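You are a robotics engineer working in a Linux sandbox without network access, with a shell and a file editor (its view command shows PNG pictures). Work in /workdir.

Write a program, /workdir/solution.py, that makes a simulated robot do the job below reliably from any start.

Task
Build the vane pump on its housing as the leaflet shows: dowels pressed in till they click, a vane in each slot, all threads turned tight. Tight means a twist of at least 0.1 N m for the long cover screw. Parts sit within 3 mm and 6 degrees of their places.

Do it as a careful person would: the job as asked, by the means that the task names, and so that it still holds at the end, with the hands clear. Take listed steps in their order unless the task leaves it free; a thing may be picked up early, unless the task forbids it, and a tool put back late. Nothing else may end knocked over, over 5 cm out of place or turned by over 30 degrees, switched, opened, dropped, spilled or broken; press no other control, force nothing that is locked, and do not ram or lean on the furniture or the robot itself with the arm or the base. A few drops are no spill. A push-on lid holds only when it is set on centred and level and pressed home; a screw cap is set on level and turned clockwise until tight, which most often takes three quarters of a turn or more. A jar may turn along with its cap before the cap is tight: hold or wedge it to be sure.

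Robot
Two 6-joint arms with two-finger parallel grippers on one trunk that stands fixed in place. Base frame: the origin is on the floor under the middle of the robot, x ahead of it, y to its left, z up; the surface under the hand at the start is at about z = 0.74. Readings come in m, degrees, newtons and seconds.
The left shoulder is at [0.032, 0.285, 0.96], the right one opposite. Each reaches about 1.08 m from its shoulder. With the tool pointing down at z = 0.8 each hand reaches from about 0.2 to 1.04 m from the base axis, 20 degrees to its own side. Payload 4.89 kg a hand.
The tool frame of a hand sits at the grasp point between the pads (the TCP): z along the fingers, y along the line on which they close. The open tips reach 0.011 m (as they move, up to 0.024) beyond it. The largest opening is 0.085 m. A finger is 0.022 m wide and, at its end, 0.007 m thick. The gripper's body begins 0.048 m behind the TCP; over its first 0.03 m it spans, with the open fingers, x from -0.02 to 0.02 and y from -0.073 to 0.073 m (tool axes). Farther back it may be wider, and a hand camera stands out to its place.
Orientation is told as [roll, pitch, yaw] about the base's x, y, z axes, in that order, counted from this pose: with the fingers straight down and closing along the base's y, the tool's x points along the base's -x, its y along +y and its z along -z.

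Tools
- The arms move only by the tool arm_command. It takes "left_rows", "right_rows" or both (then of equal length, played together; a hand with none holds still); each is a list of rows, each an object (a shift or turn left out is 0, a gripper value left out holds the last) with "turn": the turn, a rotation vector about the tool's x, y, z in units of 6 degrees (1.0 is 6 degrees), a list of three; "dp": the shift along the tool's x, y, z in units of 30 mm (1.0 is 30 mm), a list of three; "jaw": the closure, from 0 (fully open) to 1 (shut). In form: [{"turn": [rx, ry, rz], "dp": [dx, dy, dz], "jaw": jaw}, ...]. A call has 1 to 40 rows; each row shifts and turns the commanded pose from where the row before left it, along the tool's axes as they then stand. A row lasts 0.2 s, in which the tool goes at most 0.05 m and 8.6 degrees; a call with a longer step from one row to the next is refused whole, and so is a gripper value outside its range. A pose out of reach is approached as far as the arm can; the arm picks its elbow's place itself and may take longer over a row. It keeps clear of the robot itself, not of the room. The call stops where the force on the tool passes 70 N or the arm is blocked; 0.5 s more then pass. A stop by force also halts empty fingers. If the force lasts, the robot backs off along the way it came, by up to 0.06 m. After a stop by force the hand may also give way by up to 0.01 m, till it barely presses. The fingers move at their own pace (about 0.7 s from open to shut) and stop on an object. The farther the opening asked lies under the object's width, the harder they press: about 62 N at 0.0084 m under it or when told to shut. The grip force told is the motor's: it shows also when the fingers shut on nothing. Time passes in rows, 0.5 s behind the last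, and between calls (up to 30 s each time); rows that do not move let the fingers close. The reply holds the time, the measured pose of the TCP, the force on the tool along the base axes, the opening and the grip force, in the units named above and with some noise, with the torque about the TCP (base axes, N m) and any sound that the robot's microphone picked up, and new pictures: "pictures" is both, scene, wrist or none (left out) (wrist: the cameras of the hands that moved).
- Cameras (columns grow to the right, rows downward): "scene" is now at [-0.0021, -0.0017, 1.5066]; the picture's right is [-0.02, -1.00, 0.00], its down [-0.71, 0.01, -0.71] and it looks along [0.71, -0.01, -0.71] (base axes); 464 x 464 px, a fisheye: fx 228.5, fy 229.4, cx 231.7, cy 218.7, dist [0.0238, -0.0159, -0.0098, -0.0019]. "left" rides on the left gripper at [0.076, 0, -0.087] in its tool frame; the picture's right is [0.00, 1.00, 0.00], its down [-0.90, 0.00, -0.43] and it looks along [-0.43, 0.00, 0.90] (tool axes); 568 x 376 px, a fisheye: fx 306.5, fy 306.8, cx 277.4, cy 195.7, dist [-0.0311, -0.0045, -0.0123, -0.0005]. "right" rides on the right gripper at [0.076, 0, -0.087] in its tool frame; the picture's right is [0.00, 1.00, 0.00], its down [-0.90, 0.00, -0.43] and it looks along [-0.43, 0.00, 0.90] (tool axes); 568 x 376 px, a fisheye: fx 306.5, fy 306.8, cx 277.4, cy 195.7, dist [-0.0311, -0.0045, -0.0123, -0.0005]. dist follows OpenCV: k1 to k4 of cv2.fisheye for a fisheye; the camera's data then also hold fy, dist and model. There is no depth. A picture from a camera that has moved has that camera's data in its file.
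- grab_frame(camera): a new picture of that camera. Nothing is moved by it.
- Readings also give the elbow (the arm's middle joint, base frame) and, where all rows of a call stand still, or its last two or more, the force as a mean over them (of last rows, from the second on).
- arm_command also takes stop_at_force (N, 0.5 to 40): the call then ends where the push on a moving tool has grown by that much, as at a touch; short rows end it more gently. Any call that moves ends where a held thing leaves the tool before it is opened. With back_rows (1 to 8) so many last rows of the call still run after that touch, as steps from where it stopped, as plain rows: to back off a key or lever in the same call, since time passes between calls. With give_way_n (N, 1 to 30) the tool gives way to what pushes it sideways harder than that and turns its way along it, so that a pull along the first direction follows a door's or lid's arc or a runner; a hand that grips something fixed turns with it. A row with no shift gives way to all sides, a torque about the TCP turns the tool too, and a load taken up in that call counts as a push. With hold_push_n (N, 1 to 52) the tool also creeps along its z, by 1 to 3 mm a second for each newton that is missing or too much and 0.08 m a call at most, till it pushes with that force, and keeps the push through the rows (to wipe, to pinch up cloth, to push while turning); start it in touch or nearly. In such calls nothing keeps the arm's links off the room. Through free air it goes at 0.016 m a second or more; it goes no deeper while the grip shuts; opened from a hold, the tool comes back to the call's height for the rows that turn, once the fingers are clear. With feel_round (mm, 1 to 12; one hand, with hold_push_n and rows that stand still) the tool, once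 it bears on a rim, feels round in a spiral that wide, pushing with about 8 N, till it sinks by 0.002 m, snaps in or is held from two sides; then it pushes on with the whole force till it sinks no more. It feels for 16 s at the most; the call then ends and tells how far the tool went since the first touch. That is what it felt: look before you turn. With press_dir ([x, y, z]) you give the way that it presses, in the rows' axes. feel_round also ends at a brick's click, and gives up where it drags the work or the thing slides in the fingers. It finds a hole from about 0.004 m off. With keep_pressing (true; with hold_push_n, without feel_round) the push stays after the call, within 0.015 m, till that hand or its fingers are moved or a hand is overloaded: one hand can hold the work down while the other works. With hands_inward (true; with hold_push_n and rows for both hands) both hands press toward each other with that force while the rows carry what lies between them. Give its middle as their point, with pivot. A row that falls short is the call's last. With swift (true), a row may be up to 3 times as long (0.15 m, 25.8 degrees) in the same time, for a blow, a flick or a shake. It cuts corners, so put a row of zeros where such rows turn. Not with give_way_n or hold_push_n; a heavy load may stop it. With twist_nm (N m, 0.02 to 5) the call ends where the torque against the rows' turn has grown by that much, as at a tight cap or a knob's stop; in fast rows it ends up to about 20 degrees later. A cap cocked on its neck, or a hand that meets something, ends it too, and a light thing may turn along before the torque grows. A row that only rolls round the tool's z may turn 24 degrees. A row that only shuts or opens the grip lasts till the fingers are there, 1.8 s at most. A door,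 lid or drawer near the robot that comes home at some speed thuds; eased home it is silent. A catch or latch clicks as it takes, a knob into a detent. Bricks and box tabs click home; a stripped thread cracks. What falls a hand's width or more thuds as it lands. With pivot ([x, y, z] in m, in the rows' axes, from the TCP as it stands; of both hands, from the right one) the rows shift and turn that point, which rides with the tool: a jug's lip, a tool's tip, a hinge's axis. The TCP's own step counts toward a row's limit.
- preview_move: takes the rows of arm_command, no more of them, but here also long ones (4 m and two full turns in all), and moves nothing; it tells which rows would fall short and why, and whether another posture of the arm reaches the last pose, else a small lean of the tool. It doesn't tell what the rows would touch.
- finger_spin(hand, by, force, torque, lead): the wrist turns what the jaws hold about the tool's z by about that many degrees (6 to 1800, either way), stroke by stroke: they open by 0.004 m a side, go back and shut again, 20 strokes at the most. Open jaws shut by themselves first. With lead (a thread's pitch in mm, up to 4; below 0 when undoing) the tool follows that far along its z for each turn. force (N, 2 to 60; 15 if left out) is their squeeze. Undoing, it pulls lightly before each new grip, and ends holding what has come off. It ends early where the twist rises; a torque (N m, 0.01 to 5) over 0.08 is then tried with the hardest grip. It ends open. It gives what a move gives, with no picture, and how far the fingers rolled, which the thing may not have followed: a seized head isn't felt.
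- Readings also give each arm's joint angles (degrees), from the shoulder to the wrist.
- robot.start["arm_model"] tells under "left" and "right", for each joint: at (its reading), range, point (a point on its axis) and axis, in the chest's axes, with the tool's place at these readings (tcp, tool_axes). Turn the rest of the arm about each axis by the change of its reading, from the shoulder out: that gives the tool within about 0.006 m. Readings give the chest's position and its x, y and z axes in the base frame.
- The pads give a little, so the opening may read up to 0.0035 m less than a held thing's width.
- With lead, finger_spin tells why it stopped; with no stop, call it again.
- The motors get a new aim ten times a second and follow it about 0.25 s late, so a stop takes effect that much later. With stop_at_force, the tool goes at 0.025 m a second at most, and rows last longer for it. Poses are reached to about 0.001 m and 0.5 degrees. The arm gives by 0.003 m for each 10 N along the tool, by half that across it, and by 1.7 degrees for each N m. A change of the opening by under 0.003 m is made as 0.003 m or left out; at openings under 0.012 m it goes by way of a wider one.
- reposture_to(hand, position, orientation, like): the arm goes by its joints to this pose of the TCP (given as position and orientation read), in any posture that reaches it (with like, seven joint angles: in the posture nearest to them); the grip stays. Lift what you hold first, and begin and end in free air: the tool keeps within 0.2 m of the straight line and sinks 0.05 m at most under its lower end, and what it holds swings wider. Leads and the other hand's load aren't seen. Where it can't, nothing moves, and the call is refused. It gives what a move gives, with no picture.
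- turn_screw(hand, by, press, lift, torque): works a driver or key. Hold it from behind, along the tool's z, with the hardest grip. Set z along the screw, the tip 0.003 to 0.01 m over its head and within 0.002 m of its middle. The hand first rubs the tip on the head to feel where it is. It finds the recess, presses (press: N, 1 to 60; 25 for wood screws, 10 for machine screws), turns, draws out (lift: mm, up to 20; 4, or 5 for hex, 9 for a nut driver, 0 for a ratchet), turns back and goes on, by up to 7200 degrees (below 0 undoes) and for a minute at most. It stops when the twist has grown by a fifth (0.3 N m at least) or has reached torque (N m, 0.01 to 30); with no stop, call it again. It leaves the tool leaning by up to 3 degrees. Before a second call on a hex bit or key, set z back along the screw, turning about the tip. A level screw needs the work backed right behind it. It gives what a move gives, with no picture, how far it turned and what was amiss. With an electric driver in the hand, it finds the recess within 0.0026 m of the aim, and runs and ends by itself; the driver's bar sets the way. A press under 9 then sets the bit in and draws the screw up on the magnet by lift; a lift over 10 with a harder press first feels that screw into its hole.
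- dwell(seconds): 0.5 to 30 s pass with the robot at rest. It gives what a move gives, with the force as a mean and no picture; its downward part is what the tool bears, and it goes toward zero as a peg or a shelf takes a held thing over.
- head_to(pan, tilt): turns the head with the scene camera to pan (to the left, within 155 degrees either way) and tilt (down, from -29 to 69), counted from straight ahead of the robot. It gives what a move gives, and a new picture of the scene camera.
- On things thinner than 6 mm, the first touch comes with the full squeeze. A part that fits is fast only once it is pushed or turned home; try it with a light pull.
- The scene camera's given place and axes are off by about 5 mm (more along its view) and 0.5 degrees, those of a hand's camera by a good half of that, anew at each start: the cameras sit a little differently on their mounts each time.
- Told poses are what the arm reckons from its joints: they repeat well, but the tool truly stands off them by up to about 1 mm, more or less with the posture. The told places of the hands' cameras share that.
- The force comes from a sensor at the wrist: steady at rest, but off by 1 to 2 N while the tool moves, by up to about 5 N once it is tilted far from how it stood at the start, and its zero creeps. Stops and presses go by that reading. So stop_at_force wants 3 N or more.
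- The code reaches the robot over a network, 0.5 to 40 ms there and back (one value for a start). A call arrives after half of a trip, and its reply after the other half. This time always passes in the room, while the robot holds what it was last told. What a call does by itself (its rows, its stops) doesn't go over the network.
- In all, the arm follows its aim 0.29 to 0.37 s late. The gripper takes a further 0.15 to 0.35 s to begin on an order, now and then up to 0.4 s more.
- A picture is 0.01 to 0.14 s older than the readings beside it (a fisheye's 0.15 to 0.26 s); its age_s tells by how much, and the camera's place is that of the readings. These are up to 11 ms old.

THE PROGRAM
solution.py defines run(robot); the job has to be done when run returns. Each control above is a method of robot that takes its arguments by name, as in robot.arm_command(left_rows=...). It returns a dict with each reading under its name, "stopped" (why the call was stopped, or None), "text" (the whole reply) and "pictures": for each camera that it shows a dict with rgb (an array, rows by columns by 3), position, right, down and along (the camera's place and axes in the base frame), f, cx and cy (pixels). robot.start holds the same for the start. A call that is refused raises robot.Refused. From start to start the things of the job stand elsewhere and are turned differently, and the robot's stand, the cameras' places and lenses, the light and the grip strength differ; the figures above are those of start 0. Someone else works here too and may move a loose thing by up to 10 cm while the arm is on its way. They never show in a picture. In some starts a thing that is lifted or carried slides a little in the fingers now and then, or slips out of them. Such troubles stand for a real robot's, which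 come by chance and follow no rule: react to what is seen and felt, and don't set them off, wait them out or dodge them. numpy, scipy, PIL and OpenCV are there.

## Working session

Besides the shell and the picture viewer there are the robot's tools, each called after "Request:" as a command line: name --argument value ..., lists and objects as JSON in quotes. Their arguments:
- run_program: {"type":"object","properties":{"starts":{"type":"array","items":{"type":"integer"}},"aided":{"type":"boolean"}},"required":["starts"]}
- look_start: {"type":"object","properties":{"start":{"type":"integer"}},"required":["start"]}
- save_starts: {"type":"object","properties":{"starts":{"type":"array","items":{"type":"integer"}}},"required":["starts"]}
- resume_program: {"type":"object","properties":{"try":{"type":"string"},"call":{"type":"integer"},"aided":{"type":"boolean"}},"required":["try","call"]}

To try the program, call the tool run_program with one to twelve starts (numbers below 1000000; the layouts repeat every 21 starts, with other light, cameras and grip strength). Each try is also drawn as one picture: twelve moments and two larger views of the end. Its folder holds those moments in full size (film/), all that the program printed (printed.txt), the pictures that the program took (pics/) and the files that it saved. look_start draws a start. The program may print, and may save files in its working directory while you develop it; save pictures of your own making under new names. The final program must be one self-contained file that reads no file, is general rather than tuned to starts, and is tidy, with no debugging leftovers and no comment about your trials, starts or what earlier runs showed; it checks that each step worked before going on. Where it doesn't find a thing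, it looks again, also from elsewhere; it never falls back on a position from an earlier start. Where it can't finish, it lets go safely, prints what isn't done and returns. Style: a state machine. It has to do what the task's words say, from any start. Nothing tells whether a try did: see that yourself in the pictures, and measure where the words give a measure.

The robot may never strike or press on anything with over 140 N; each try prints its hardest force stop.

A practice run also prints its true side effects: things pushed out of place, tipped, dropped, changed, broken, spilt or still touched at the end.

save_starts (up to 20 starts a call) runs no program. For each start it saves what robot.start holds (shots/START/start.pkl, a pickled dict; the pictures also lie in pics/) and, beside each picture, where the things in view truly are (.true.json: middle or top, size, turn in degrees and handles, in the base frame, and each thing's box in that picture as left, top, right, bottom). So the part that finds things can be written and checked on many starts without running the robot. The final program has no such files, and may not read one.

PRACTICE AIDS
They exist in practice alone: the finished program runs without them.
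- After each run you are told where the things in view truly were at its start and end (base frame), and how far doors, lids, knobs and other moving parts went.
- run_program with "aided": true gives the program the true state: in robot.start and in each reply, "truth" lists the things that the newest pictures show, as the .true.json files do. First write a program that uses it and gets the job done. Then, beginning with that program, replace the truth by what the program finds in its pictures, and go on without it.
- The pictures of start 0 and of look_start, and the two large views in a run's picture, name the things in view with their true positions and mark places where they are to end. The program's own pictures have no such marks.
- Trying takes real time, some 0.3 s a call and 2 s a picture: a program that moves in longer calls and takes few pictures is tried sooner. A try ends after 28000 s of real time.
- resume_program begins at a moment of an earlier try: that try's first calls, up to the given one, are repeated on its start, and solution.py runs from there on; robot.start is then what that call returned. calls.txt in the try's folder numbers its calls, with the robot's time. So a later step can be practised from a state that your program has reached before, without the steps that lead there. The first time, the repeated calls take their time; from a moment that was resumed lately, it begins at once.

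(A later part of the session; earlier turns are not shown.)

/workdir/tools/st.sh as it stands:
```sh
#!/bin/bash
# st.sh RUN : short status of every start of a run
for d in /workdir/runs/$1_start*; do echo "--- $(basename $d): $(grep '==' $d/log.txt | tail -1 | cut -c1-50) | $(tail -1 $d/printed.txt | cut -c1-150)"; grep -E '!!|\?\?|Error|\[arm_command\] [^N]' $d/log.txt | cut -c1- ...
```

Request:
run_program --starts '[20,25,28,31,32,35,36,38]'

```text
start 20: the program ran to its end; ended at 321 s after 184 calls; force stops 0; side effects: none; picture: runs/049_start20/film.png
truly, at the start (base frame, m): vane pump housing middle [0.929, 0.07, 0.757], turned 4.0 degrees; lip seal middle [0.748, 0.187, 0.744], turned 177.0 degrees; bronze port plate middle [0.78, 0.059, 0.744], turned -132.0 degrees; cam ring middle [0.787, -0.112, 0.75], turned 170.0 degrees; slotted rotor middle [0.804, 0.278, 0.761], turned 86.0 degrees; carbon vane middle [0.84, -0.23, 0.754], turned 0.0 degrees; carbon vane middle [0.84, -0.27, 0.754], turned 0.0 degrees; carbon vane middle [0.84, -0.31, 0.754], turned 0.0 degrees; carbon vane middle [0.88, -0.23, 0.754], turned 0.0 degrees; carbon vane middle [0.88, -0.27, 0.754], turned 0.0 degrees; carbon vane middle [0.88, -0.31, 0.754], turned 0.0 degrees; vane pump cover middle [0.724, -0.318, 0.752], turned 39.0 degrees; stepped dowel middle [0.87, 0.208, 0.776], turned -90.0 degrees; stepped dowel middle [0.87, 0.174, 0.776], turned -90.0 degrees; long cover screw middle [0.87, -0.38, 0.768], turned -90.0 degrees; long cover screw middle [0.87, -0.42, 0.768], turned -90.0 degrees
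truly, at the end (base frame, m): vane pump housing middle [0.929, 0.07, 0.757], turned 4.0 degrees; lip seal middle [0.748, 0.187, 0.744], turned 177.0 degrees; bronze port plate middle [0.78, 0.059, 0.744], turned -132.0 degrees; cam ring middle [0.787, -0.112, 0.75], turned 170.0 degrees; slotted rotor middle [0.804, 0.278, 0.761], turned 86.0 degrees; carbon vane middle [0.84, -0.23, 0.754], turned 0.0 degrees; carbon vane middle [0.84, -0.27, 0.754], turned 0.0 degrees; carbon vane middle [0.84, -0.31, 0.754], turned 0.0 degrees; carbon vane middle [0.88, -0.23, 0.754], turned 0.0 degrees; carbon vane middle [0.88, -0.27, 0.754], turned 0.0 degrees; carbon vane middle [0.88, -0.31, 0.754], turned 0.0 degrees; vane pump cover middle [0.724, -0.318, 0.752], turned 39.0 degrees; stepped dowel middle [0.87, 0.208, 0.776], turned -90.0 degrees; stepped dowel middle [0.87, 0.174, 0.776], turned -90.0 degrees; long cover screw middle [0.87, -0.38, 0.768], turned -90.0 degrees; long cover screw middle [0.87, -0.42, 0.768], turned -90.0 degrees
take_stock: no rotor is found
take_stock: no rotor is found
take_stock: no rotor is found
take_stock: no rotor is found
take_stock: no rotor is found
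take_stock: no rotor is found
take_stock: no rotor is found
Not done: 1 x lip seal not built in; 2 x dowel not built in; 1 x port plate not built in; 1 x cam ring not built in; 1 x rotor not built in; 6 x vane not built in; 1 x cover not built in; 2 x screw not built in

start 25: the program ran to its end; ended at 961 s after 521 calls; force stops 0; side effects: none; picture: runs/049_start25/film.png
truly, at the start (base frame, m): vane pump housing middle [0.705, 0.167, 0.757], turned -22.0 degrees; lip seal middle [0.652, -0.041, 0.744], turned 88.0 degrees; bronze port plate middle [0.758, 0.298, 0.744], turned 150.0 degrees; cam ring middle [0.923, 0.087, 0.75], turned 150.0 degrees; slotted rotor middle [0.883, 0.28, 0.765], turned -61.0 degrees; carbon vane middle [0.84, -0.03, 0.754], turned 0.0 degrees; carbon vane middle [0.84, -0.07, 0.754], turned 0.0 degrees; carbon vane middle [0.84, -0.11, 0.754], turned 0.0 degrees; carbon vane middle [0.88, -0.03, 0.754], turned 0.0 degrees; carbon vane middle [0.88, -0.07, 0.754], turned 0.0 degrees; carbon vane middle [0.88, -0.11, 0.754], turned 0.0 degrees; vane pump cover middle [0.747, -0.002, 0.752], turned 7.0 degrees; stepped dowel middle [0.87, 0.408, 0.776], turned -90.0 degrees; stepped dowel middle [0.87, 0.374, 0.776], turned -90.0 degrees; long cover screw middle [0.87, -0.18, 0.768], turned -90.0 degrees; long cover screw middle [0.87, -0.22, 0.768], turned -90.0 degrees
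truly, at the end (base frame, m): vane pump housing middle [0.701, -0.12, 0.757], turned 0.0 degrees; bronze port plate middle [0.701, -0.12, 0.778], turned 179.0 degrees; cam ring middle [0.701, -0.12, 0.792], turned 180.0 degrees; slotted rotor middle [0.701, -0.12, 0.788], turned -117.0 degrees; carbon vane middle [0.687, -0.12, 0.792], turned 2.0 degrees; carbon vane middle [0.694, -0.133, 0.792], turned 62.0 degrees; carbon vane middle [0.693, -0.107, 0.792], turned -57.0 degrees; carbon vane middle [0.709, -0.132, 0.792], turned 123.0 degrees; carbon vane middle [0.707, -0.107, 0.792], turned -117.0 degrees; carbon vane middle [0.717, -0.119, 0.792], turned 3.0 degrees; vane pump cover middle [0.701, -0.12, 0.814], turned 0.0 degrees; stepped dowel middle [0.735, -0.136, 0.787], turned -139.0 degrees; stepped dowel middle [0.667, -0.104, 0.787], turned -19.0 degrees; long cover screw middle [0.664, -0.124, 0.792], turned -116.0 degrees; electric cross screwdriver middle [0.85, -0.318, 0.899], turned 1.0 degrees; way bar (green end pushed in: it drives in; red: o middle [0.85, -0.324, 0.849], slid to 0.005 (shut -0.005, open 0.005)
truly, parts that move: way bar (green end pushed in: it drives in; red: o slides from -5 (shut) to 5 (open) mm: 5 at the start, 5 to 5 on the way, 5 at the end; electric cross screwdriver shaft turns from 0 (shut) to 360 (open) degrees: 0 at the start, 0 to 0 on the way, 0 at the end
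set_dowel: the dowel has left the fingers
set_dowel: the dowel has left the fingers
The pump is built.

start 28: the program ran to its end; ended at 1293 s after 620 calls; force stops 0; side effects: none; picture: runs/049_start28/film.png
truly, at the start (base frame, m): vane pump housing middle [0.905, -0.055, 0.757], turned -57.0 degrees; lip seal middle [0.91, 0.071, 0.744], turned -67.0 degrees; bronze port plate middle [0.802, 0.309, 0.744], turned 117.0 degrees; cam ring middle [0.788, 0.094, 0.75], turned -26.0 degrees; slotted rotor middle [0.96, 0.145, 0.765], turned -141.0 degrees; carbon vane middle [0.89, -0.22, 0.754], turned 0.0 degrees; carbon vane middle [0.89, -0.26, 0.754], turned 0.0 degrees; vane pump cover middle [0.749, -0.28, 0.752], turned -144.0 degrees; stepped dowel middle [0.92, 0.258, 0.776], turned -90.0 degrees; stepped dowel middle [0.92, 0.224, 0.776], turned -90.0 degrees; long cover screw middle [0.92, -0.33, 0.768], turned -90.0 degrees; long cover screw middle [0.92, -0.37, 0.768], turned -90.0 degrees; electric cross screwdriver middle [0.9, -0.471, 0.899], turned 0.0 degrees
truly, at the end (base frame, m): vane pump housing middle [0.739, -0.049, 0.757], turned -91.0 degrees; bronze port plate middle [0.739, -0.049, 0.778], turned 89.0 degrees; cam ring middle [0.739, -0.049, 0.792], turned -91.0 degrees; slotted rotor middle [0.74, -0.048, 0.788], turned -34.0 degrees; carbon vane middle [0.89, -0.26, 0.754], turned 0.0 degrees; carbon vane middle [0.93, -0.18, 0.754], turned 0.0 degrees; carbon vane middle [0.93, -0.22, 0.754], turned 0.0 degrees; carbon vane middle [0.93, -0.26, 0.754], turned 0.0 degrees; vane pump cover middle [0.749, -0.28, 0.752], turned -144.0 degrees; stepped dowel middle [0.756, -0.015, 0.787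], turned -106.0 degrees; long cover screw middle [0.92, -0.33, 0.768], turned -90.0 degrees; long cover screw middle [0.92, -0.37, 0.768], turned -90.0 degrees; electric cross screwdriver middle [0.9, -0.471, 0.899], turned 0.0 degrees; way bar (green end pushed in: it drives in; red: o middle [0.9, -0.476, 0.848], slid to 0.005 (shut -0.005, open 0.005)
truly, parts that move: way bar (green end pushed in: it drives in; red: o slides from -5 (shut) to 5 (open) mm: 5 at the start, 5 to 5 on the way, 5 at the end; electric cross screwdriver shaft turns from 0 (shut) to 360 (open) degrees: 0 at the start, 0 to 0 on the way, 0 at the end
set_rotor: the rotor has left the fingers
find_stray: the rotor is not found
find_stray: the rotor is not found
find_stray: the rotor is not found
find_stray: the rotor is not found
find_stray: the rotor is not found
set_vane: the vane has left the fingers
stand_up: something lies where the toppled vane was to go
set_vane: the vane is in the fingers' way
set_vane: the vane is in the fingers' way
set_vane: the vane is in the fingers' way
set_vane: the vane is in the fingers' way
set_vane: the vane is in the fingers' way
Not done: 6 x vane not built in; 1 x cover not built in; 2 x screw not built in

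start 31: the program ran to its end; ended at 924 s after 496 calls; force stops 0; side effects: none; picture: runs/049_start31/film.png
truly, at the start (base frame, m): vane pump housing middle [0.758, -0.033, 0.757], turned 12.0 degrees; lip seal middle [0.787, -0.132, 0.744], turned 159.0 degrees; bronze port plate middle [0.936, 0.002, 0.744], turned -148.0 degrees; cam ring middle [0.941, 0.126, 0.75], turned -100.0 degrees; slotted rotor middle [0.805, 0.276, 0.765], turned -153.0 degrees; vane pump cover middle [0.74, -0.296, 0.752], turned 158.0 degrees; stepped dowel middle [0.92, 0.258, 0.776], turned -90.0 degrees; stepped dowel middle [0.92, 0.224, 0.776], turned -90.0 degrees; long cover screw middle [0.92, -0.37, 0.768], turned -90.0 degrees; electric cross screwdriver middle [0.9, -0.471, 0.899], turned 0.0 degrees; way bar (green end pushed in: it drives in; red: o middle [0.9, -0.475, 0.848], slid to 0.005 (shut -0.005, open 0.005); electric cross screwdriver shaft middle [0.9, -0.47, 0.795], turned to 0.0 degrees (shut 0.0, open 360.0)
truly, at the end (base frame, m): vane pump housing middle [0.732, -0.021, 0.757], turned 89.0 degrees; bronze port plate middle [0.732, -0.021, 0.778], turned -91.0 degrees; cam ring middle [0.732, -0.021, 0.792], turned -91.0 degrees; slotted rotor middle [0.732, -0.021, 0.788], turned 147.0 degrees; carbon vane middle [0.719, -0.028, 0.792], turned 27.0 degrees; carbon vane middle [0.719, -0.013, 0.792], turned -33.0 degrees; carbon vane middle [0.731, -0.036, 0.792], turned 88.0 degrees; carbon vane middle [0.745, -0.029, 0.792], turned 147.0 degrees; carbon vane middle [0.746, -0.014, 0.792], turned 27.0 degrees; vane pump cover middle [0.732, -0.02, 0.814], turned -91.0 degrees; stepped dowel middle [0.715,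 -0.055, 0.787], turned -105.0 degrees; stepped dowel middle [0.748, 0.013, 0.787], turned -105.0 degrees; long cover screw middle [0.728, 0.016, 0.792], turned -83.0 degrees; long cover screw middle [0.735, -0.058, 0.792], turned -41.0 degrees; electric cross screwdriver middle [0.899, -0.469, 0.899], turned 1.0 degrees; way bar (green end pushed in: it drives in; red: o middle [0.899, -0.474, 0.848], slid to 0.005 (shut -0.005, open 0.005)
truly, parts that move: way bar (green end pushed in: it drives in; red: o slides from -5 (shut) to 5 (open) mm: 5 at the start, 5 to 5 on the way, 5 at the end; electric cross screwdriver shaft turns from 0 (shut) to 360 (open) degrees: 0 at the start, 0 to 0 on the way, 0 at the end
set_seal: the lip seal is not where it was
The pump is built.

start 32: the program ran to its end; ended at 846 s after 457 calls; force stops 0; side effects: none; picture: runs/049_start32/film.png
truly, at the start (base frame, m): vane pump housing middle [0.732, -0.108, 0.757], turned -117.0 degrees; lip seal middle [0.792, 0.334, 0.744], turned -141.0 degrees; bronze port plate middle [1.008, 0.376, 0.744], turned 129.0 degrees; cam ring middle [0.857, 0.08, 0.75], turned 14.0 degrees; slotted rotor middle [0.673, 0.082, 0.765], turned 91.0 degrees; carbon vane middle [0.84, -0.18, 0.754], turned 0.0 degrees; carbon vane middle [0.84, -0.22, 0.754], turned 0.0 degrees; carbon vane middle [0.84, -0.26, 0.754], turned 0.0 degrees; carbon vane middle [0.88, -0.22, 0.754], turned 0.0 degrees; carbon vane middle [0.88, -0.26, 0.754], turned 0.0 degrees; vane pump cover middle [0.697, -0.27, 0.752], turned -5.0 degrees; stepped dowel middle [0.87, 0.258, 0.776], turned -90.0 degrees; stepped dowel middle [0.87, 0.224, 0.776], turned -90.0 degrees;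 long cover screw middle [0.87, -0.33, 0.768], turned -90.0 degrees; long cover screw middle [0.87, -0.37, 0.768], turned -90.0 degrees; electric cross screwdriver middle [0.85, -0.471, 0.899], turned 0.0 degrees
truly, at the end (base frame, m): vane pump housing middle [0.693, -0.05, 0.757], turned -91.0 degrees; bronze port plate middle [0.693, -0.05, 0.778], turned 89.0 degrees; cam ring middle [0.693, -0.05, 0.792], turned -91.0 degrees; slotted rotor middle [0.693, -0.05, 0.788], turned 89.0 degrees; carbon vane middle [0.68, -0.057, 0.792], turned 29.0 degrees; carbon vane middle [0.681, -0.042, 0.792], turned -31.0 degrees; carbon vane middle [0.693, -0.035, 0.792], turned -91.0 degrees; carbon vane middle [0.705, -0.058, 0.792], turned 149.0 degrees; vane pump cover middle [0.693, -0.05, 0.814], turned 88.0 degrees; stepped dowel middle [0.676, -0.084, 0.787], turned -105.0 degrees; stepped dowel middle [0.71, -0.016, 0.787], turned -106.0 degrees; long cover screw middle [0.689, -0.013, 0.792], turned -84.0 degrees; long cover screw middle [0.696, -0.087, 0.792], turned -53.0 degrees; electric cross screwdriver middle [0.849, -0.472, 0.899], turned 13.0 degrees; way bar (green end pushed in: it drives in; red: o middle [0.85, -0.476, 0.848], slid to 0.005 (shut -0.005, open 0.005)
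truly, parts that move: way bar (green end pushed in: it drives in; red: o slides from -5 (shut) to 5 (open) mm: 5 at the start, 5 to 5 on the way, 5 at the end; electric cross screwdriver shaft turns from 0 (shut) to 360 (open) degrees: 0 at the start, -4416.6 to 0 on the way, -4416.6 at the end
The pump is built.

start 35: the program ran to its end; ended at 999 s after 522 calls; force stops 0; side effects: none; picture: runs/049_start35/film.png
truly, at the start (base frame, m): vane pump housing middle [0.863, -0.022, 0.757], turned -91.0 degrees; lip seal middle [0.969, 0.159, 0.744], turned 130.0 degrees; bronze port plate middle [0.758, 0.085, 0.744], turned -176.0 degrees; cam ring middle [0.883, 0.129, 0.75], turned 92.0 degrees; slotted rotor middle [0.693, 0.286, 0.765], turned 47.0 degrees; carbon vane middle [0.84, -0.22, 0.754], turned 0.0 degrees; carbon vane middle [0.84, -0.26, 0.754], turned 0.0 degrees; carbon vane middle [0.88, -0.26, 0.754], turned 0.0 degrees; vane pump cover middle [0.681, -0.041, 0.752], turned 132.0 degrees; stepped dowel middle [0.87, 0.258, 0.776], turned -90.0 degrees; stepped dowel middle [0.87, 0.224, 0.776], turned -90.0 degrees; long cover screw middle [0.87, -0.33, 0.768], turned -90.0 degrees; long cover screw middle [0.87, -0.37, 0.768], turned -90.0 degrees
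truly, at the end (base frame, m): vane pump housing middle [0.661, 0.088, 0.757], turned -91.0 degrees; bronze port plate middle [0.661, 0.089, 0.778], turned 89.0 degrees; cam ring middle [0.661, 0.089, 0.792], turned 89.0 degrees; vane pump cover middle [0.661, 0.089, 0.814], turned 89.0 degrees; stepped dowel middle [0.645, 0.055, 0.787], turned -105.0 degrees; stepped dowel middle [0.677, 0.122, 0.787], turned -90.0 degrees; long cover screw middle [0.657, 0.125, 0.792], turned -67.0 degrees; long cover screw middle [0.665, 0.051, 0.792], turned -38.0 degrees; electric cross screwdriver middle [0.853, -0.472, 0.899], turned 1.0 degrees; way bar (green end pushed in: it drives in; red: o middle [0.852, -0.476, 0.848], slid to 0.005 (shut -0.005, open 0.005)
truly, parts that move: way bar (green end pushed in: it drives in; red: o slides from -5 (shut) to 5 (open) mm: 5 at the start, 5 to 5 on the way, 5 at the end; electric cross screwdriver shaft turns from 0 (shut) to 360 (open) degrees: 0 at the start, -4485.5 to 0 on the way, -4485.5 at the end
set_vane: the vane has left the fingers
stand_up: the vane has left the fingers
The pump is built.

start 36: the program ran to its end; ended at 1204 s after 647 calls; force stops 0; side effects: vp screw is still touched; picture: runs/049_start36/film.png
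truly, at the start (base frame, m): vane pump housing middle [0.921, -0.104, 0.757], turned 18.0 degrees; lip seal middle [0.732, -0.165, 0.744], turned 106.0 degrees; bronze port plate middle [0.773, 0.049, 0.744], turned 25.0 degrees; cam ring middle [0.764, 0.21, 0.75], turned -27.0 degrees; slotted rotor middle [0.926, 0.03, 0.765], turned 84.0 degrees; carbon vane middle [0.84, -0.18, 0.754], turned 0.0 degrees; carbon vane middle [0.84, -0.22, 0.754], turned 0.0 degrees; carbon vane middle [0.84, -0.26, 0.754], turned 0.0 degrees; carbon vane middle [0.88, -0.18, 0.754], turned 0.0 degrees; carbon vane middle [0.88, -0.22, 0.754], turned 0.0 degrees; carbon vane middle [0.88, -0.26, 0.754], turned 0.0 degrees; vane pump cover middle [0.991, -0.338, 0.752], turned -66.0 degrees; stepped dowel middle [0.87, 0.258, 0.776], turned -90.0 degrees; stepped dowel middle [0.87, 0.224, 0.776], turned -90.0 degrees; long cover screw middle [0.87, -0.33, 0.768], turned -90.0 degrees; long cover screw middle [0.87, -0.37, 0.768], turned -90.0 degrees
truly, at the end (base frame, m): vane pump housing middle [0.669, -0.05, 0.757], turned 89.0 degrees; bronze port plate middle [0.669, -0.049, 0.778], turned 89.0 degrees; cam ring middle [0.67, -0.05, 0.792], turned -91.0 degrees; vane pump cover middle [0.67, -0.049, 0.814], turned 89.0 degrees; long cover screw middle [0.666, -0.013, 0.798], turned -61.0 degrees; long cover screw middle [0.551, -0.411, 1.086], turned -17.0 degrees; electric cross screwdriver middle [0.851, -0.473, 0.899], turned -4.0 degrees; way bar (green end pushed in: it drives in; red: o middle [0.85, -0.477, 0.848], slid to 0.005 (shut -0.005, open 0.005)
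truly, parts that move: way bar (green end pushed in: it drives in; red: o slides from -5 (shut) to 5 (open) mm: 5 at the start, 5 to 5 on the way, 5 at the end; electric cross screwdriver shaft turns from 0 (shut) to 360 (open) degrees: 0 at the start, -327.7 to 0 on the way, -327.7 at the end
tighten: the driver is not between the fingers
tighten: the driver is not between the fingers
find_stray: the driver is not found
find_stray: the driver is not found
find_stray: the driver is not found
find_stray: the driver is not found
find_stray: the driver is not found
Not done: screw not fast; screw not fast

start 38: the program ran to its end; ended at 1208 s after 623 calls; force stops 0; side effects: none; picture: runs/049_start38/film.png
truly, at the start (base frame, m): vane pump housing middle [0.736, -0.081, 0.757], turned -99.0 degrees; lip seal middle [0.892, 0.009, 0.744], turned 95.0 degrees; bronze port plate middle [0.918, 0.142, 0.744], turned -111.0 degrees; cam ring middle [0.705, 0.281, 0.75], turned -128.0 degrees; slotted rotor middle [0.849, 0.101, 0.765], turned 129.0 degrees; carbon vane middle [0.84, -0.16, 0.754], turned 0.0 degrees; vane pump cover middle [0.742, 0.172, 0.752], turned 7.0 degrees; stepped dowel middle [0.87, 0.358, 0.776], turned -90.0 degrees; stepped dowel middle [0.87, 0.324, 0.776], turned -90.0 degrees; long cover screw middle [0.87, -0.23, 0.768], turned -90.0 degrees; long cover screw middle [0.87, -0.27, 0.768], turned -90.0 degrees; electric cross screwdriver middle [0.85, -0.371, 0.899], turned 0.0 degrees; way bar (green end pushed in: it drives in; red: o middle [0.85, -0.376, 0.848], slid to 0.005 (shut -0.005, open 0.005); electric cross screwdriver shaft middle [0.85, -0.37, 0.795], turned to 0.0 degrees (shut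 0.0, open 360.0)
truly, at the end (base frame, m): vane pump housing middle [0.7, -0.05, 0.757], turned -90.0 degrees; bronze port plate middle [0.7, -0.05, 0.778], turned 90.0 degrees; cam ring middle [0.7, -0.05, 0.792], turned 90.0 degrees; vane pump cover middle [0.7, -0.05, 0.814], turned -90.0 degrees; stepped dowel middle [0.684, -0.084, 0.787], turned 160.0 degrees; stepped dowel middle [0.716, -0.016, 0.787], turned -123.0 degrees; long cover screw middle [0.696, -0.013, 0.792], turned -98.0 degrees; long cover screw middle [0.704, -0.087, 0.792], turned -51.0 degrees; electric cross screwdriver middle [0.849, -0.373, 0.899], turned 0.0 degrees; way bar (green end pushed in: it drives in; red: o middle [0.85, -0.377, 0.848], slid to 0.005 (shut -0.005, open 0.005)
truly, parts that move: way bar (green end pushed in: it drives in; red: o slides from -5 (shut) to 5 (open) mm: 5 at the start, 5 to 5 on the way, 5 at the end; electric cross screwdriver shaft turns from 0 (shut) to 360 (open) degrees: 0 at the start, -4483.7 to 0 on the way, -4483.7 at the end
set_dowel: the dowel has left the fingers
set_vane: the vane has left the fingers
find_stray: the vane is not found
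set_vane: the vane has left the fingers
stand_up: the vane has left the fingers
The pump is built.
```

```bash
cd /workdir; W=150 N=30 tools/st.sh 049 | cut -c1-170; head -24 runs/049_start20/log.txt | cut -c1-160
```

```text
--- 049_start20:  184 #55  == done  t=321 cpu=110 | Not done: 1 x lip seal not built in; 2 x dowel not built in; 1 x port plate not built in; 1 x cam ring not built in; 1
  28 #7   !! take_stock: no rotor is found
  54 #15  !! take_stock: no rotor is found
  80 #23  !! take_stock: no rotor is found
 106 #31  !! take_stock: no rotor is found
 132 #39  !! take_stock: no rotor is found
 158 #47  !! take_stock: no rotor is found
 184 #55  !! take_stock: no rotor is found
--- 049_start25:  521 #339 == done  t=961 cpu=49 | The pump is built.
 123 #53        [arm_command] stopped in row 8 (left hand): the held thing left the tool; the commanded pose is now the measured one 
 123 #53  !! set_dowel: the dowel has left the fingers
 175 #92        [arm_command] stopped in row 7 (left hand): the held thing left the tool; the commanded pose is now the measured one 
 175 #92  !! set_dowel: the dowel has left the fingers
--- 049_start28:  619 #318 == done  t=1290 cpu=441 | Not done: 6 x vane not built in; 1 x cover not built in; 2 x screw not built in
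 205 #123       [arm_command] stopped in row 4 (left hand): the held thing left the tool; the commanded pose is now the measured one 
 205 #123 !! set_rotor: the rotor has left the fingers
 224 #132 !! find_stray: the rotor is not found
 270 #141 !! find_stray: the rotor is not found
 290 #151 !! find_stray: the rotor is not found
 331 #160 !! find_stray: the rotor is not found
 357 #170 !! find_stray: the rotor is not found
 437 #200       [arm_command] stopped in row 7 (right hand): the held thing left the tool; the commanded pose is now the measured one 
 437 #200 !! set_vane: the vane has left the fingers
 457 #221 !! stand_up: something lies where the toppled vane was to go
 505 #228 !! set_vane: the vane is in the fingers' way
 539 #235 !! set_vane: the vane is in the fingers' way
 558 #255 !! set_vane: the vane is in the fingers' way
 598 #297 !! set_vane: the vane is in the fingers' way
 619 #318 !! set_vane: the vane is in the fingers' way
--- 049_start31:  496 #296 == done  t=924 cpu=56 | The pump is built.
  88 #35  !! set_seal: the lip seal is not where it was
--- 049_start32:  457 #289 == done  t=846 cpu=37 | The pump is built.
--- 049_start35:  522 #323 == done  t=998 cpu=49 | The pump is built.
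 261 #154       [arm_command] stopped in row 5 (right hand): the held thing left the tool; the commanded pose is now the measured one 
 261 #154 !! set_vane: the vane has left the fingers
 280 #174       [arm_command] stopped in row 7 (right hand): the held thing left the tool; the commanded pose is now the measured one 
 280 #174 !! stand_up: the vane has left the fingers
 436 #227    ?? SLID cover 3.5
--- 049_start36:  646 #558 == done  t=1200 cpu=110 | Not done: screw not fast; screw not fast
 218 #133    ?? SLID cam ring 5.2
 479 #274 !! tighten: the driver is not between the fingers
 516 #280 !! tighten: the driver is not between the fingers
 528 #314 !! find_stray: the driver is not found
 573 #406 !! find_stray: the driver is not found
 585 #440 !! find_stray: the driver is not found
 627 #518 !! find_stray: the driver is not found
 646 #558 !! find_stray: the driver is not found
--- 049_start38:  623 #457 == done  t=1208 cpu=116 | The pump is built.
 166 #84        [arm_command] stopped in row 11 (left hand): the held thing left the tool; the commanded pose is now the measured one 
 166 #84  !! set_dowel: the dowel has left the fingers
 238 #144    ?? SLID port plate 5.1
 403 #216       [arm_command] stopped in row 4 (right hand): the held thing left the tool; the commanded pose is now the measured one 
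 403 #216 !! set_vane: the vane has left the fingers
 433 #248 !! find_stray: the vane is not found
 475 #293       [arm_command] stopped in row 5 (right hand): the held thing left the tool; the commanded pose is now the measured one 
 475 #293 !! set_vane: the vane has left the fingers
 494 #318       [arm_command] stopped in row 9 (right hand): the held thing left the tool; the commanded pose is now the measured one 
 494 #318 !! stand_up: the vane has left the fingers
   0 #-1  == survey  t=0 cpu=0
  28 #-1  == take_stock  t=38 cpu=1
  28 #-1     housing: 0.60 of [0.6  0.22 0.21]
  28 #0      lip seal: 0.82 of [0.82 0.26 0.26]
  28 #1      port plate: 0.83 of [0.83 0.63 0.51]
  28 #2      cam ring: 0.86 of [0.86 0.4  0.38]
  28 #3      rotor: 0.11 of [0.14 0.11 0.11]
  28 #3      cover: 0.77 of [0.77 0.64 0.55]
  28 #4      dowel rack: 0.79 of [0.79 0.31 0.31]
  28 #5      vane rack: 0.84 of [0.84 0.35 0.25]
  28 #6      screw rack: 0.74 of [0.74 0.28 0.27]
  28 #7      driver votes 5.4 at 858 -524 [0.34]
  28 #7      housing (931.1 70.1 740.0 y3.7 l0.0)
  28 #7      lip seal (747.5 186.4 740.0 y-0.0 l0.0)
  28 #7      port plate (781.2 59.6 740.0 y48.6 l0.0)
  28 #7      cam ring (787.9 -112.2 740.0 y170.2 l0.0)
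  28 #7      cover (724.5 -318.6 740.0 y38.9 l0.0)
  28 #7      dowel rack (869.3 219.2 740.0 y90.0 l0.0)
  28 #7      vane rack (860.6 -270.8 740.0 y89.9 l0.0)
  28 #7      screw rack (870.3 -400.4 740.0 y90.1 l0.0)
  28 #7      driver's stand (851.3 -520.2 740.0 y0.0 l0.0)
  28 #7   !! take_stock: no rotor is found
  28 #7   == recover  t=38 cpu=18
  28 #7   == survey  t=38 cpu=18
```

```bash
cd /workdir; grep -n '== set_screw' runs/049_start36/log.txt | head -3; awk '/== set_screw/{f=1} f' runs/049_start36/log.txt | grep -v ': 0\.[0-9]* of' | head -75 | cut -c1-200
```

```text
266: 403 #210 == set_screw  t=701 cpu=34
278: 421 #227 == set_screw  t=734 cpu=35
 403 #210 == set_screw  t=701 cpu=34
 403 #210    plan right take (869.9 -328.7 810.6 y-7.9 l0.0) put (666.7 -11.5 840.6 y49.0 l0.0)
 405 #211    locate screw rack (870.6 -349.2 740.0 y90.2 l0.0) moved [-0.51 -0.04 -1.94] sup 1.00 seen 0.94
 407 #212    locate screw (870.3 -329.7 744.0 y90.2 l0.0) moved [-0.42  0.28 -0.  ] sup 0.77 seen 0.56
 408 #212    settle 0 miss 0.53 [0.53 0.06 0.11 0.   0.   0.05]
 410 #212    gripped screw opening 10.8 63.3 N off [ 0.41 -0.   -0.29  0.    0.    0.  ] F [-0.1 -0.4  0.3]
 413 #213    pump [-0.33  0.27 -0.04] sup 0.92 seen 0.77
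 413 #220    in hand screw 2.3 0.78 of [0.52 0.62 0.52 0.48 0.52 0.44 0.5 ]
 415 #227    in hand screw 9.8 0.79 of [0.45 0.58 0.58 0.48 0.58 0.63 0.56]
 418 #227    settle 2 miss 0.32 [0.2  0.26 0.5  0.2  0.1  0.05]
 419 #227    over [-0.13  0.54  6.    0.13  0.18 -0.05] F [ 0.3 -0.7 -0.1] open 10.8
 419 #227    over [-0.13  0.54  6.    0.13  0.18 -0.05] F [ 0.3 -0.7 -0.1] open 10.8
 421 #227 == set_screw  t=734 cpu=35
 421 #227    plan right take (870.7 -369.2 810.6 y-49.8 l0.0) put (673.1 -86.0 840.6 y39.0 l0.0)
 423 #228    locate screw rack (870.6 -349.2 740.0 y89.9 l0.0) moved [ 0.07  0.06 -0.21] sup 1.00 seen 1.00
 425 #229    locate screw (869.3 -368.4 744.0 y89.9 l0.0) moved [ 0.76  1.22 -0.  ] sup 0.64 seen 0.56
 428 #229    settle 2 miss 0.28 [ 0.04  0.25  0.31  0.    0.2  -0.26]
 430 #229    gripped screw opening 10.8 63.5 N off [ 0.11  0.    0.51  0.    0.2  -0.  ] F [0.  0.5 0.5]
 433 #230    pump [-0.33 -0.22  0.11] sup 0.88 seen 0.74
 433 #237    in hand screw 4.0 0.74 of [0.21 0.21 0.22 0.22 0.   0.12 0.  ]
 435 #244    in hand screw 5.7 0.74 of [0.22 0.16 0.24 0.29 0.26 0.29 0.24]
 437 #244    settle 1 miss 0.34 [-0.56  0.03  0.9   0.1   0.2   0.26]
 438 #244    over [ 0.21  0.21 11.1   0.2  -0.09 -0.26] F [0.4 0.3 0.5] open 9.2
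 439 #251    in hand screw 0.0 0.26 of [0. 0. 0. 0. 0. 0. 0.]
 439 #251    over [ 0.21  0.21 11.1   0.2  -0.09 -0.26] F [0.4 0.3 0.5] open 9.2
 441 #251    over [ 0.12  0.18 11.1   0.2  -0.09 -0.26] F [-0.2 -0.4  2.7] open 9.2
 444 #251    settle 1 miss 0.28 [-0.05 -0.12  0.1  -0.3  -0.1  -0.34]
 445 #251    over [ 0.42 -0.62 11.2  -0.29 -0.12  0.34] F [-0.2  0.3  0.1] open 9.2
 446 #258    in hand screw 0.0 0.26 of [0. 0. 0. 0. 0. 0. 0.]
 446 #258    over [ 0.42 -0.62 11.2  -0.29 -0.12  0.34] F [-0.2  0.3  0.1] open 9.2
 448 #258    over [ 0.57 -0.81 11.1  -0.31  0.52  0.34] F [-0.3 -0.1  1.8] open 9.2
 452 #258    settle 2 miss 0.33 [ 0.12 -0.11  0.    0.1   0.1   0.16]
 453 #258    over [-5.20e-01  1.31e+00  1.11e+01  1.40e-01 -1.00e-02 -1.60e-01] F [0.5 0.4 0.5] open 9.2
 454 #265    in hand screw 0.0 0.26 of [0. 0. 0. 0. 0. 0. 0.]
 454 #265    over [-5.20e-01  1.31e+00  1.11e+01  1.40e-01 -1.00e-02 -1.60e-01] F [0.5 0.4 0.5] open 9.2
 456 #265    over [-5.20e-01  1.31e+00  1.10e+01  1.40e-01 -1.00e-02 -1.60e-01] F [0.3 0.2 2.7] open 9.2
 460 #265    settle 2 miss 0.35 [ 0.17  0.32 -0.3   0.1   0.1   0.16]
 461 #265    over [-1.60e-01 -6.70e-01  1.09e+01  1.40e-01 -1.00e-02 -1.60e-01] F [0.1 0.  0.6] open 9.2
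 462 #272    in hand screw 0.0 0.26 of [0. 0. 0. 0. 0. 0. 0.]
 462 #272    over [-1.60e-01 -6.70e-01  1.09e+01  1.40e-01 -1.00e-02 -1.60e-01] F [0.1 0.  0.6] open 9.2
 464 #272    over [-2.60e-01 -7.00e-01  1.09e+01  1.40e-01 -1.00e-02 -1.60e-01] F [-0.7 -0.2  3.1] open 9.2
 467 #272    settle 1 miss 0.32 [ 0.01 -0.    0.4  -0.2  -0.2  -0.34]
 468 #272    over [ 0.99  0.12  4.2  -0.28  0.02  0.34] F [-0.2  0.1 -0.7] open 9.2
 468 #272    over [ 0.99  0.12  4.2  -0.28  0.02  0.34] F [-0.2  0.1 -0.7] open 9.2
 470 #272 == tighten  t=841 cpu=36
 470 #272    plan right take (850.3 -469.0 948.6 y0.0 l0.0) put (666.6 -12.2 1030.6 y29.1 l0.0)
 472 #273    locate driver (850.6 -471.4 746.0 y-1.2 l0.0) moved [ 0.24 -2.41 -1.22] sup 0.96 seen 0.71
 474 #274    locate driver (850.4 -471.1 746.0 y-0.9 l0.0) moved [-0.15  0.26  0.34] sup 0.95 seen 0.71
 475 #274    settle 0 miss 0.31 [0.22 0.3  0.21 0.3  0.1  0.02]
 477 #274    gripped driver opening 48.0 63.1 N off [ 0.11 -0.    0.11  0.    0.2   0.  ] F [0.5 1.5 1. ]
 479 #274 !! tighten: the driver is not between the fingers
 479 #274 == recover  t=859 cpu=36
 479 #274 == survey  t=859 cpu=36
 506 #274 == take_stock  t=892 cpu=36
 506 #278    driver votes 8.0 at 862 -476 [0.42]
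 506 #278    pump (669.7 -49.7 740.0 y89.0 l0.0)
 506 #278    dowel rack (869.4 270.1 740.0 y90.4 l0.0)
 506 #278    vane rack (860.0 -219.5 740.0 y90.3 l0.0)
 506 #278    screw rack (871.1 -349.5 740.0 y90.0 l0.0)
 506 #278    driver's stand (850.8 -469.2 740.0 y0.0 l0.0)
 506 #278 == tighten  t=892 cpu=47
 506 #278    plan right take (850.4 -471.1 948.6 y-0.9 l0.0) put (666.3 -12.6 1030.6 y29.0 l0.0)
 508 #279    locate driver (850.8 -473.7 746.0 y-3.7 l0.0) moved [ 0.47 -2.63 -2.84] sup 0.94 seen 0.71
 510 #280    locate driver (851.0 -473.6 746.0 y-4.4 l0.0) moved [ 0.11  0.13 -0.64] sup 0.95 seen 0.71
 512 #280    settle 1 miss 0.32 [-0.02  0.31  0.81  0.    0.2  -0.15]
 514 #280    gripped driver opening 48.0 63.3 N off [-0.42  0.    0.61  0.    0.2  -0.  ] F [0.1 2.5 1.3]
 516 #280 !! tighten: the driver is not between the fingers
 516 #280 == recover  t=922 cpu=47
 516 #280 == find_stray  t=922 cpu=47
 528 #314 !! find_stray: the driver is not found
 528 #314 == recover  t=947 cpu=49
 528 #314 == find_stray  t=947 cpu=49
 555 #318    driver votes 5.3 at 862 -480 [0.44]
 555 #318    pump (669.7 -49.2 740.0 y89.2 l0.0)
 555 #318    dowel rack (869.8 270.2 740.0 y89.9 l0.0)
```

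```bash
cd /workdir; ls runs/049_start36/pics | sed -n '1,3p'; ls runs/049_start36/pics | wc -l; cat tools/dbg.py | head -40; grep -n grab_frame runs/049_start36/calls.txt | awk -F'[: ]' '{n++; if($2>=410 && $2<=476) print n, $2}' | tr '\n' ';'
```

```text
000_left.json
000_left.png
000_right.json
382
"""dbg.py run i j k ... [S=4] [W=280] : overlays fits"""
from lib import *
import json,os
_J={}
def getpic(run,told):
    if run not in _J: _J[run]=[(f,json.load(open(f))) for f in sorted(glob.glob('/workdir/runs/%s/pics/*t.json'%run)) if 'true' not in f]
    f,p=min(_J[run],key=lambda e: size(np.array(e[1]['position'][:2])*1000-told[:2,3])+0.05*abs(e[1]['position'][2]*1000-told[2,3])+100*size(np.array(e[1]['right'])-told[:3,0]))
    p=dict(p); p['rgb']=cv2.imread(f[:-5]+'.png')[:,:,::-1].copy(); p['dist']=np.array(p['dist']); return p
def offset(run):
    import re
    m=re.search(r'RESUME=\((\d+)',open('/workdir/runs/%s/solution.py'%run).read()); return int(m[1]) if m else 0
def load(run,i,F=None):
    f=(F or pickle.load(open('/workdir/runs/%s/fits.pkl'%run,'rb')))[i]; vs=[]
    for d in f['views']:
        v=View(getpic(run,d['told']),d['told'],d['mount'],[Box(*b) for b in d['screens']]); vs.append(v)
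    s=f['shape']; sh=Shape(s['name'],s['face'],[Box(*b) for b in s['solids']],s['period'],s['more'],[Rod(**r) for r in s['rods']],[Box(*b) for b in s['cores']])
    k=dict(f['k'])
    if 'boxes' in k: k['boxes']=[Box(*b) for b in k['boxes']]
    return f,vs,sh,k
def pair(v,sh,m,boxes,S,W,label='',dots=True):
    im=cv2.resize((255*(v.rgb.clip(0,255)/255)**0.75).astype(np.uint8)[:,:,::-1],None,fx=S,fy=S,interpolation=cv2.INTER_CUBIC)
    P=carry(m,sh.seen_from(carry(inverse(m),v.frame[:3,3]))[:,:3]); ok=v.sees(P,[c.at(m) for c in sh.cores]+list(boxes)); q=v.pixels(P)
    if dots:
      for p,o in zip(q,ok):
        if o: cv2.circle(im,tuple(np.round(((p+.5)*S-.5)*16).astype(int)),12,(0,0,255) if sh.name!='lip seal' else (0,255,0),-1,cv2.LINE_AA,4)
    c=q.mean(0)*S; x0=int(np.clip(c[0]-W/2,0,im.shape[1]-W)); y0=int(np.clip(c[1]-W/2,0,im.shape[0]-W))
    im=im[y0:y0+W,x0:x0+W][::-1,::-1].copy(); cv2.putText(im,label,(3,12),0,.45,(0,255,255)); return im
if __name__=='__main__':
    o=dict(S='0',W='280',C='4',D='1'); o.update(a.split('=') for a in sys.argv[2:] if '=' in a); ims=[]
    for a in sys.argv[2:]:
        if '=' in a: continue
        run=sys.argv[1]
        if ':' in a: run,a=a.split(':')
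        run=os.path.basename(glob.glob('/workdir/runs/%s*'%run)[0])
        f,vs,sh,k=load(run,int(a)); v=vs[-1]; W=int(o['W'])
        q=v.pixels(carry(f['pose'],sh.seen_from(np.array([99,0,99.]))[:,:3])); S=float(o['S']) or float(np.clip(W/1.25/np.ptp(q,axis=0).max(),W/376,6))
        ims.append(pair(v,sh,f['pose'],k.get('boxes',()),S,W,'%s %s %.2f'%(a,sh.name,f['support']),o['D']=='1'))
    tile(ims,min(int(o['C']),len(ims)),'/workdir/view/a.png')
102 413;103 415;104 423;105 425;106 433;107 435;108 439;109 446;110 454;111 462;112 472;113 474;
```

```bash
cd /workdir; cat > tools/pc.py <<'E'
"""pc.py RUN call call ... [box=x0,y0,x1,y1] [S=2] [C=4]: the pictures of those calls, cropped"""
import sys,glob,cv2,numpy as np
o=dict(box='0,0,568,376',S='1',C='3'); o.update(a.split('=') for a in sys.argv[2:] if '=' in a)
d=glob.glob('/workdir/runs/%s*'%sys.argv[1])[0]
calls=[int(l.split()[0]) for l in open(d+'/calls.txt') if 'grab_frame' in l]
fs=[f for f in sorted(glob.glob(d+'/pics/*.png')) if '/000_' not in f]
calls=calls[-len(fs):]; x0,y0,x1,y1=map(int,o['box'].split(',')); ims=[]
for a in sys.argv[2:]:
    if '=' in a: continue
    i=int(np.abs(np.array(calls)-int(a)).argmin()); im=cv2.imread(fs[i])[y0:y1,x0:x1]
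    im=cv2.resize((255*(im/255)**.75).astype(np.uint8),None,fx=float(o['S']),fy=float(o['S']),interpolation=cv2.INTER_CUBIC)[::-1,::-1].copy()
    cv2.putText(im,str(calls[i]),(3,14),0,.5,(0,255,255)); ims.append(im)
C=min(int(o['C']),len(ims))
while len(ims)%C: ims.append(ims[0]*0)
cv2.imwrite('/workdir/view/a.png',np.vstack([np.hstack(ims[i:i+C]) for i in range(0,len(ims),C)]))
E
python tools/pc.py 049_start36 413 415 425 433 435 439 462 472 box=190,90,370,330 S=1.7 C=4
```

```text
(no output)
```

View /workdir/view/a.png

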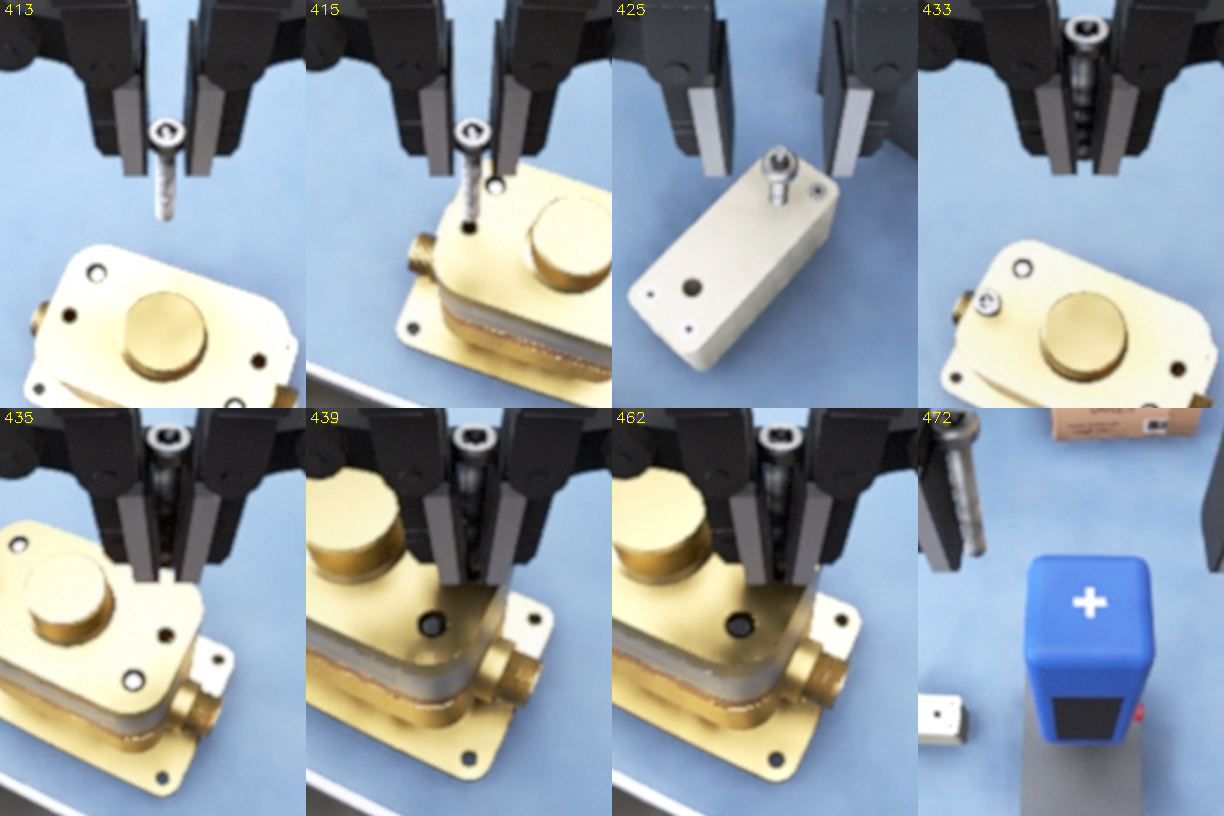

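```bash
cd /workdir; awk '/== set_rotor/{f=1} f' runs/049_start28/log.txt | grep -v ': 0\.[0-9]* of\|driver votes\|rack (\|stand (\|settle\|== recover\|== survey\|== take_stock\|  cover (\|  pump (' | cut -c1-190 | head -90
```

```text
 195 #121 == set_rotor  t=361 cpu=32
 195 #121    plan left take (953.8 146.3 806.4 y-17.1 l10.0) put (735.5 -46.3 829.4 y-31.3 l10.0)
 197 #122    locate rotor (959.2 144.9 740.0 y38.8 l0.0) moved [ 0.83 -0.96 -4.03] sup 0.91 seen 0.96
 199 #123    locate rotor (959.7 145.1 740.0 y39.0 l0.0) moved [ 0.52 -0.14  0.18] sup 0.92 seen 0.83
 203 #123    gripped rotor opening 12.1 49.5 N off [-0.13 -0.   -0.23 -0.   -0.2  -0.  ] F [-0.1  0.4  1.6]
 205 #123       [arm_command] stopped in row 4 (left hand): the held thing left the tool; the commanded pose is now the measured one 
 205 #123 !! set_rotor: the rotor has left the fingers
 205 #123 == find_stray  t=377 cpu=32
 224 #132 !! find_stray: the rotor is not found
 224 #132 == find_stray  t=423 cpu=42
 270 #141 !! find_stray: the rotor is not found
 270 #141 == find_stray  t=529 cpu=128
 290 #151 !! find_stray: the rotor is not found
 290 #151 == find_stray  t=582 cpu=141
 331 #160 !! find_stray: the rotor is not found
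 331 #160 == find_stray  t=675 cpu=222
 357 #170 !! find_stray: the rotor is not found
 357 #170 == find_stray  t=741 cpu=236
 390 #179 == stand_up  t=820 cpu=330
 390 #179    turn to 0.0 by 12.0 right take (920.8 56.6 785.6 y84.1 l36.0) put (860.5 80.9 807.1 y-120.0 l15.0)
 400 #179    gripped toppled rotor opening 11.5 58.7 N off [ 0.58 -0.    0.3   0.    0.2  -0.  ] F [-1.2 -2.7  1.4]
 403 #179    over [ 1.47 -0.82  1.23 -0.29 -0.    0.02] F [-0.1 -1.3  1.1] open 11.5
 405 #179 == set_rotor  t=864 cpu=331
 405 #179    plan left take (860.0 80.0 804.9 y-20.0 l0.0) put (738.6 -48.7 827.9 y-50.9 l0.0)
 408 #180    locate rotor (860.9 79.7 740.0 y70.5 l0.0) moved [ 0.19 -0.9  10.52] sup 0.94 seen 0.98
 410 #181    locate rotor (861.4 79.7 740.0 y69.7 l0.0) moved [ 0.14 -0.46 -0.83] sup 0.94 seen 0.79
 413 #181    gripped rotor opening 11.5 51.0 N off [ 0.29  0.    0.02 -0.    0.2  -0.  ] F [0.6 0.9 0.2]
 416 #182    pump [ 0.45 -0.78 -0.24] sup 0.97 seen 0.71
 416 #189    in hand rotor 1.7 0.41 of [0.35 0.76 0.45 0.42 0.22 0.22 0.26]
 418 #196    in hand rotor 1.7 0.40 of [0.54 0.66 0.43 0.38 0.21 0.25 0.23]
 420 #196    over [ 0.16 -0.28  1.2   0.12 -0.08 -0.03] F [0.  0.7 3.1] open 11.5
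 420 #196    over [ 0.16 -0.28  1.2   0.12 -0.08 -0.03] F [0.  0.7 3.1] open 11.5
 422 #196    over [-0.12  0.03 -1.1  -0.18 -0.13 -0.13] F [1.  0.5 0.1] open 11.5
 426 #197    pump [-0.31 -0.33 -0.43] sup 0.96 seen 0.78
 426 #198    rotor [-0.07  0.22 -0.01 -0.    0.   -2.6 ] 0.96
 426 #198 == set_vane  t=901 cpu=331
 426 #198    plan right take (886.6 -179.4 781.5 y-0.0 l0.0) put (723.4 -56.3 829.5 y25.8 l0.0)
 431 #200    locate vane (888.8 -179.3 744.0 y-179.9 l0.0) moved [0.57 0.12 0.11] sup 0.97 seen 0.54
 436 #200    gripped vane opening 4.7 59.1 N off [-0.89  0.    0.01 -0.    0.1  -0.  ] F [ 0.2 -1.5  2. ]
 437 #200       [arm_command] stopped in row 7 (right hand): the held thing left the tool; the commanded pose is now the measured one 
 437 #200 !! set_vane: the vane has left the fingers
 437 #200 == find_stray  t=921 cpu=331
 449 #221 == stand_up  t=950 cpu=339
 449 #221    turn to 90.0 by 12.0 right take (891.0 -214.2 776.7 y84.5 l0.0) put (853.0 -80.0 765.6 y-0.0 l0.0)
 453 #221    gripped toppled vane opening 12.4 55.2 N off [ 0.17  0.   -0.26 -0.   -0.    0.  ] F [ 0.5 -0.1  1.4]
 456 #221    over [-0.22 -0.12  7.12  0.2  -0.1   0.1 ] F [ 0.5 -0.7  2.3] open 12.4
 457 #221 !! stand_up: something lies where the toppled vane was to go
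 459 #221    over [ 0.08 -0.01  6.92  0.   -0.1   0.1 ] F [-0.2 -0.6  2.4] open 12.4
 488 #226 == stand_up  t=1017 cpu=351
 488 #226    turn to 0.0 by 12.0 right take (803.8 -360.0 766.5 y-0.0 l44.0) put (832.0 -339.3 766.2 y60.0 l46.0)
 492 #226    gripped toppled vane opening 12.4 62.1 N off [ 0.07  0.   -0.31 -0.    0.2   0.  ] F [ 0.8 -0.9  2.8]
 495 #226    over [-0.38 -0.82  1.19  0.1  -0.28 -0.01] F [1.3 2.8 2. ] open 12.4
 497 #226 == set_vane  t=1051 cpu=351
 497 #226    plan right take (822.6 -361.5 777.5 y-30.0 l0.0) put (754.6 -40.3 829.5 y26.0 l0.0)
 499 #227    locate vane (825.6 -349.5 740.0 y-23.6 l0.0) moved [-0.42 11.88  6.41] sup 0.89 seen 0.80
 501 #228    locate vane (825.5 -350.5 740.0 y-30.6 l0.0) moved [ 0.37 -0.96 -7.  ] sup 0.71 seen 0.78
 505 #228 !! set_vane: the vane is in the fingers' way
 532 #233 == set_vane  t=1098 cpu=364
 532 #233    plan right take (828.1 -352.1 777.5 y-30.6 l0.0) put (754.5 -40.0 829.5 y26.7 l0.0)
 534 #234    locate vane (825.1 -350.1 740.0 y-30.3 l0.0) moved [-0.56  0.17  0.32] sup 0.92 seen 0.83
 536 #235    locate vane (825.7 -350.3 740.0 y-30.3 l0.0) moved [ 0.62  0.14 -0.02] sup 0.73 seen 0.83
 539 #235 !! set_vane: the vane is in the fingers' way
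 539 #235 == find_stray  t=1120 cpu=364
 551 #253 == set_vane  t=1149 cpu=372
 551 #253    plan right take (822.5 -348.8 777.6 y-30.1 l0.0) put (722.3 -56.2 829.5 y26.7 l0.0)
 553 #254    locate vane (825.2 -349.9 740.0 y150.8 l0.0) moved [ 0.12 -0.43  0.95] sup 0.96 seen 0.82
 555 #255    locate vane (825.5 -350.3 740.0 y149.3 l0.0) moved [-0.5   0.25 -1.54] sup 0.70 seen 0.77
 558 #255 !! set_vane: the vane is in the fingers' way
 558 #255 == find_stray  t=1160 cpu=372
 591 #295 == set_vane  t=1235 cpu=431
 591 #295    plan right take (816.9 -358.8 777.6 y-30.4 l0.0) put (722.3 -56.6 829.5 y26.1 l0.0)
 593 #296    locate vane (825.3 -349.2 740.1 y155.2 l0.0) moved [  0.67 -12.5    5.6 ] sup 0.86 seen 0.81
 595 #297    locate vane (824.5 -349.9 740.1 y149.9 l0.0) moved [ 0.38  0.95 -5.25] sup 0.72 seen 0.79
 598 #297 !! set_vane: the vane is in the fingers' way
 598 #297 == find_stray  t=1246 cpu=432
 610 #316 == set_vane  t=1275 cpu=441
 610 #316    plan right take (816.5 -358.8 777.6 y-25.9 l0.0) put (722.3 -56.6 829.5 y26.1 l0.0)
 612 #317    locate vane (825.7 -350.2 740.0 y150.3 l0.0) moved [ -1.44 -11.78  -3.84] sup 0.87 seen 0.77
 614 #318    locate vane (825.5 -350.2 740.0 y148.6 l0.0) moved [ 0.18  0.08 -1.64] sup 0.70 seen 0.79
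 619 #318 !! set_vane: the vane is in the fingers' way
 619 #318 == done  t=1290 cpu=441
```

```bash
cd /workdir; python tools/pc.py 049_start28 203 207 209 211 213 217 S=0.75 C=3
```

```text
(no output)
```

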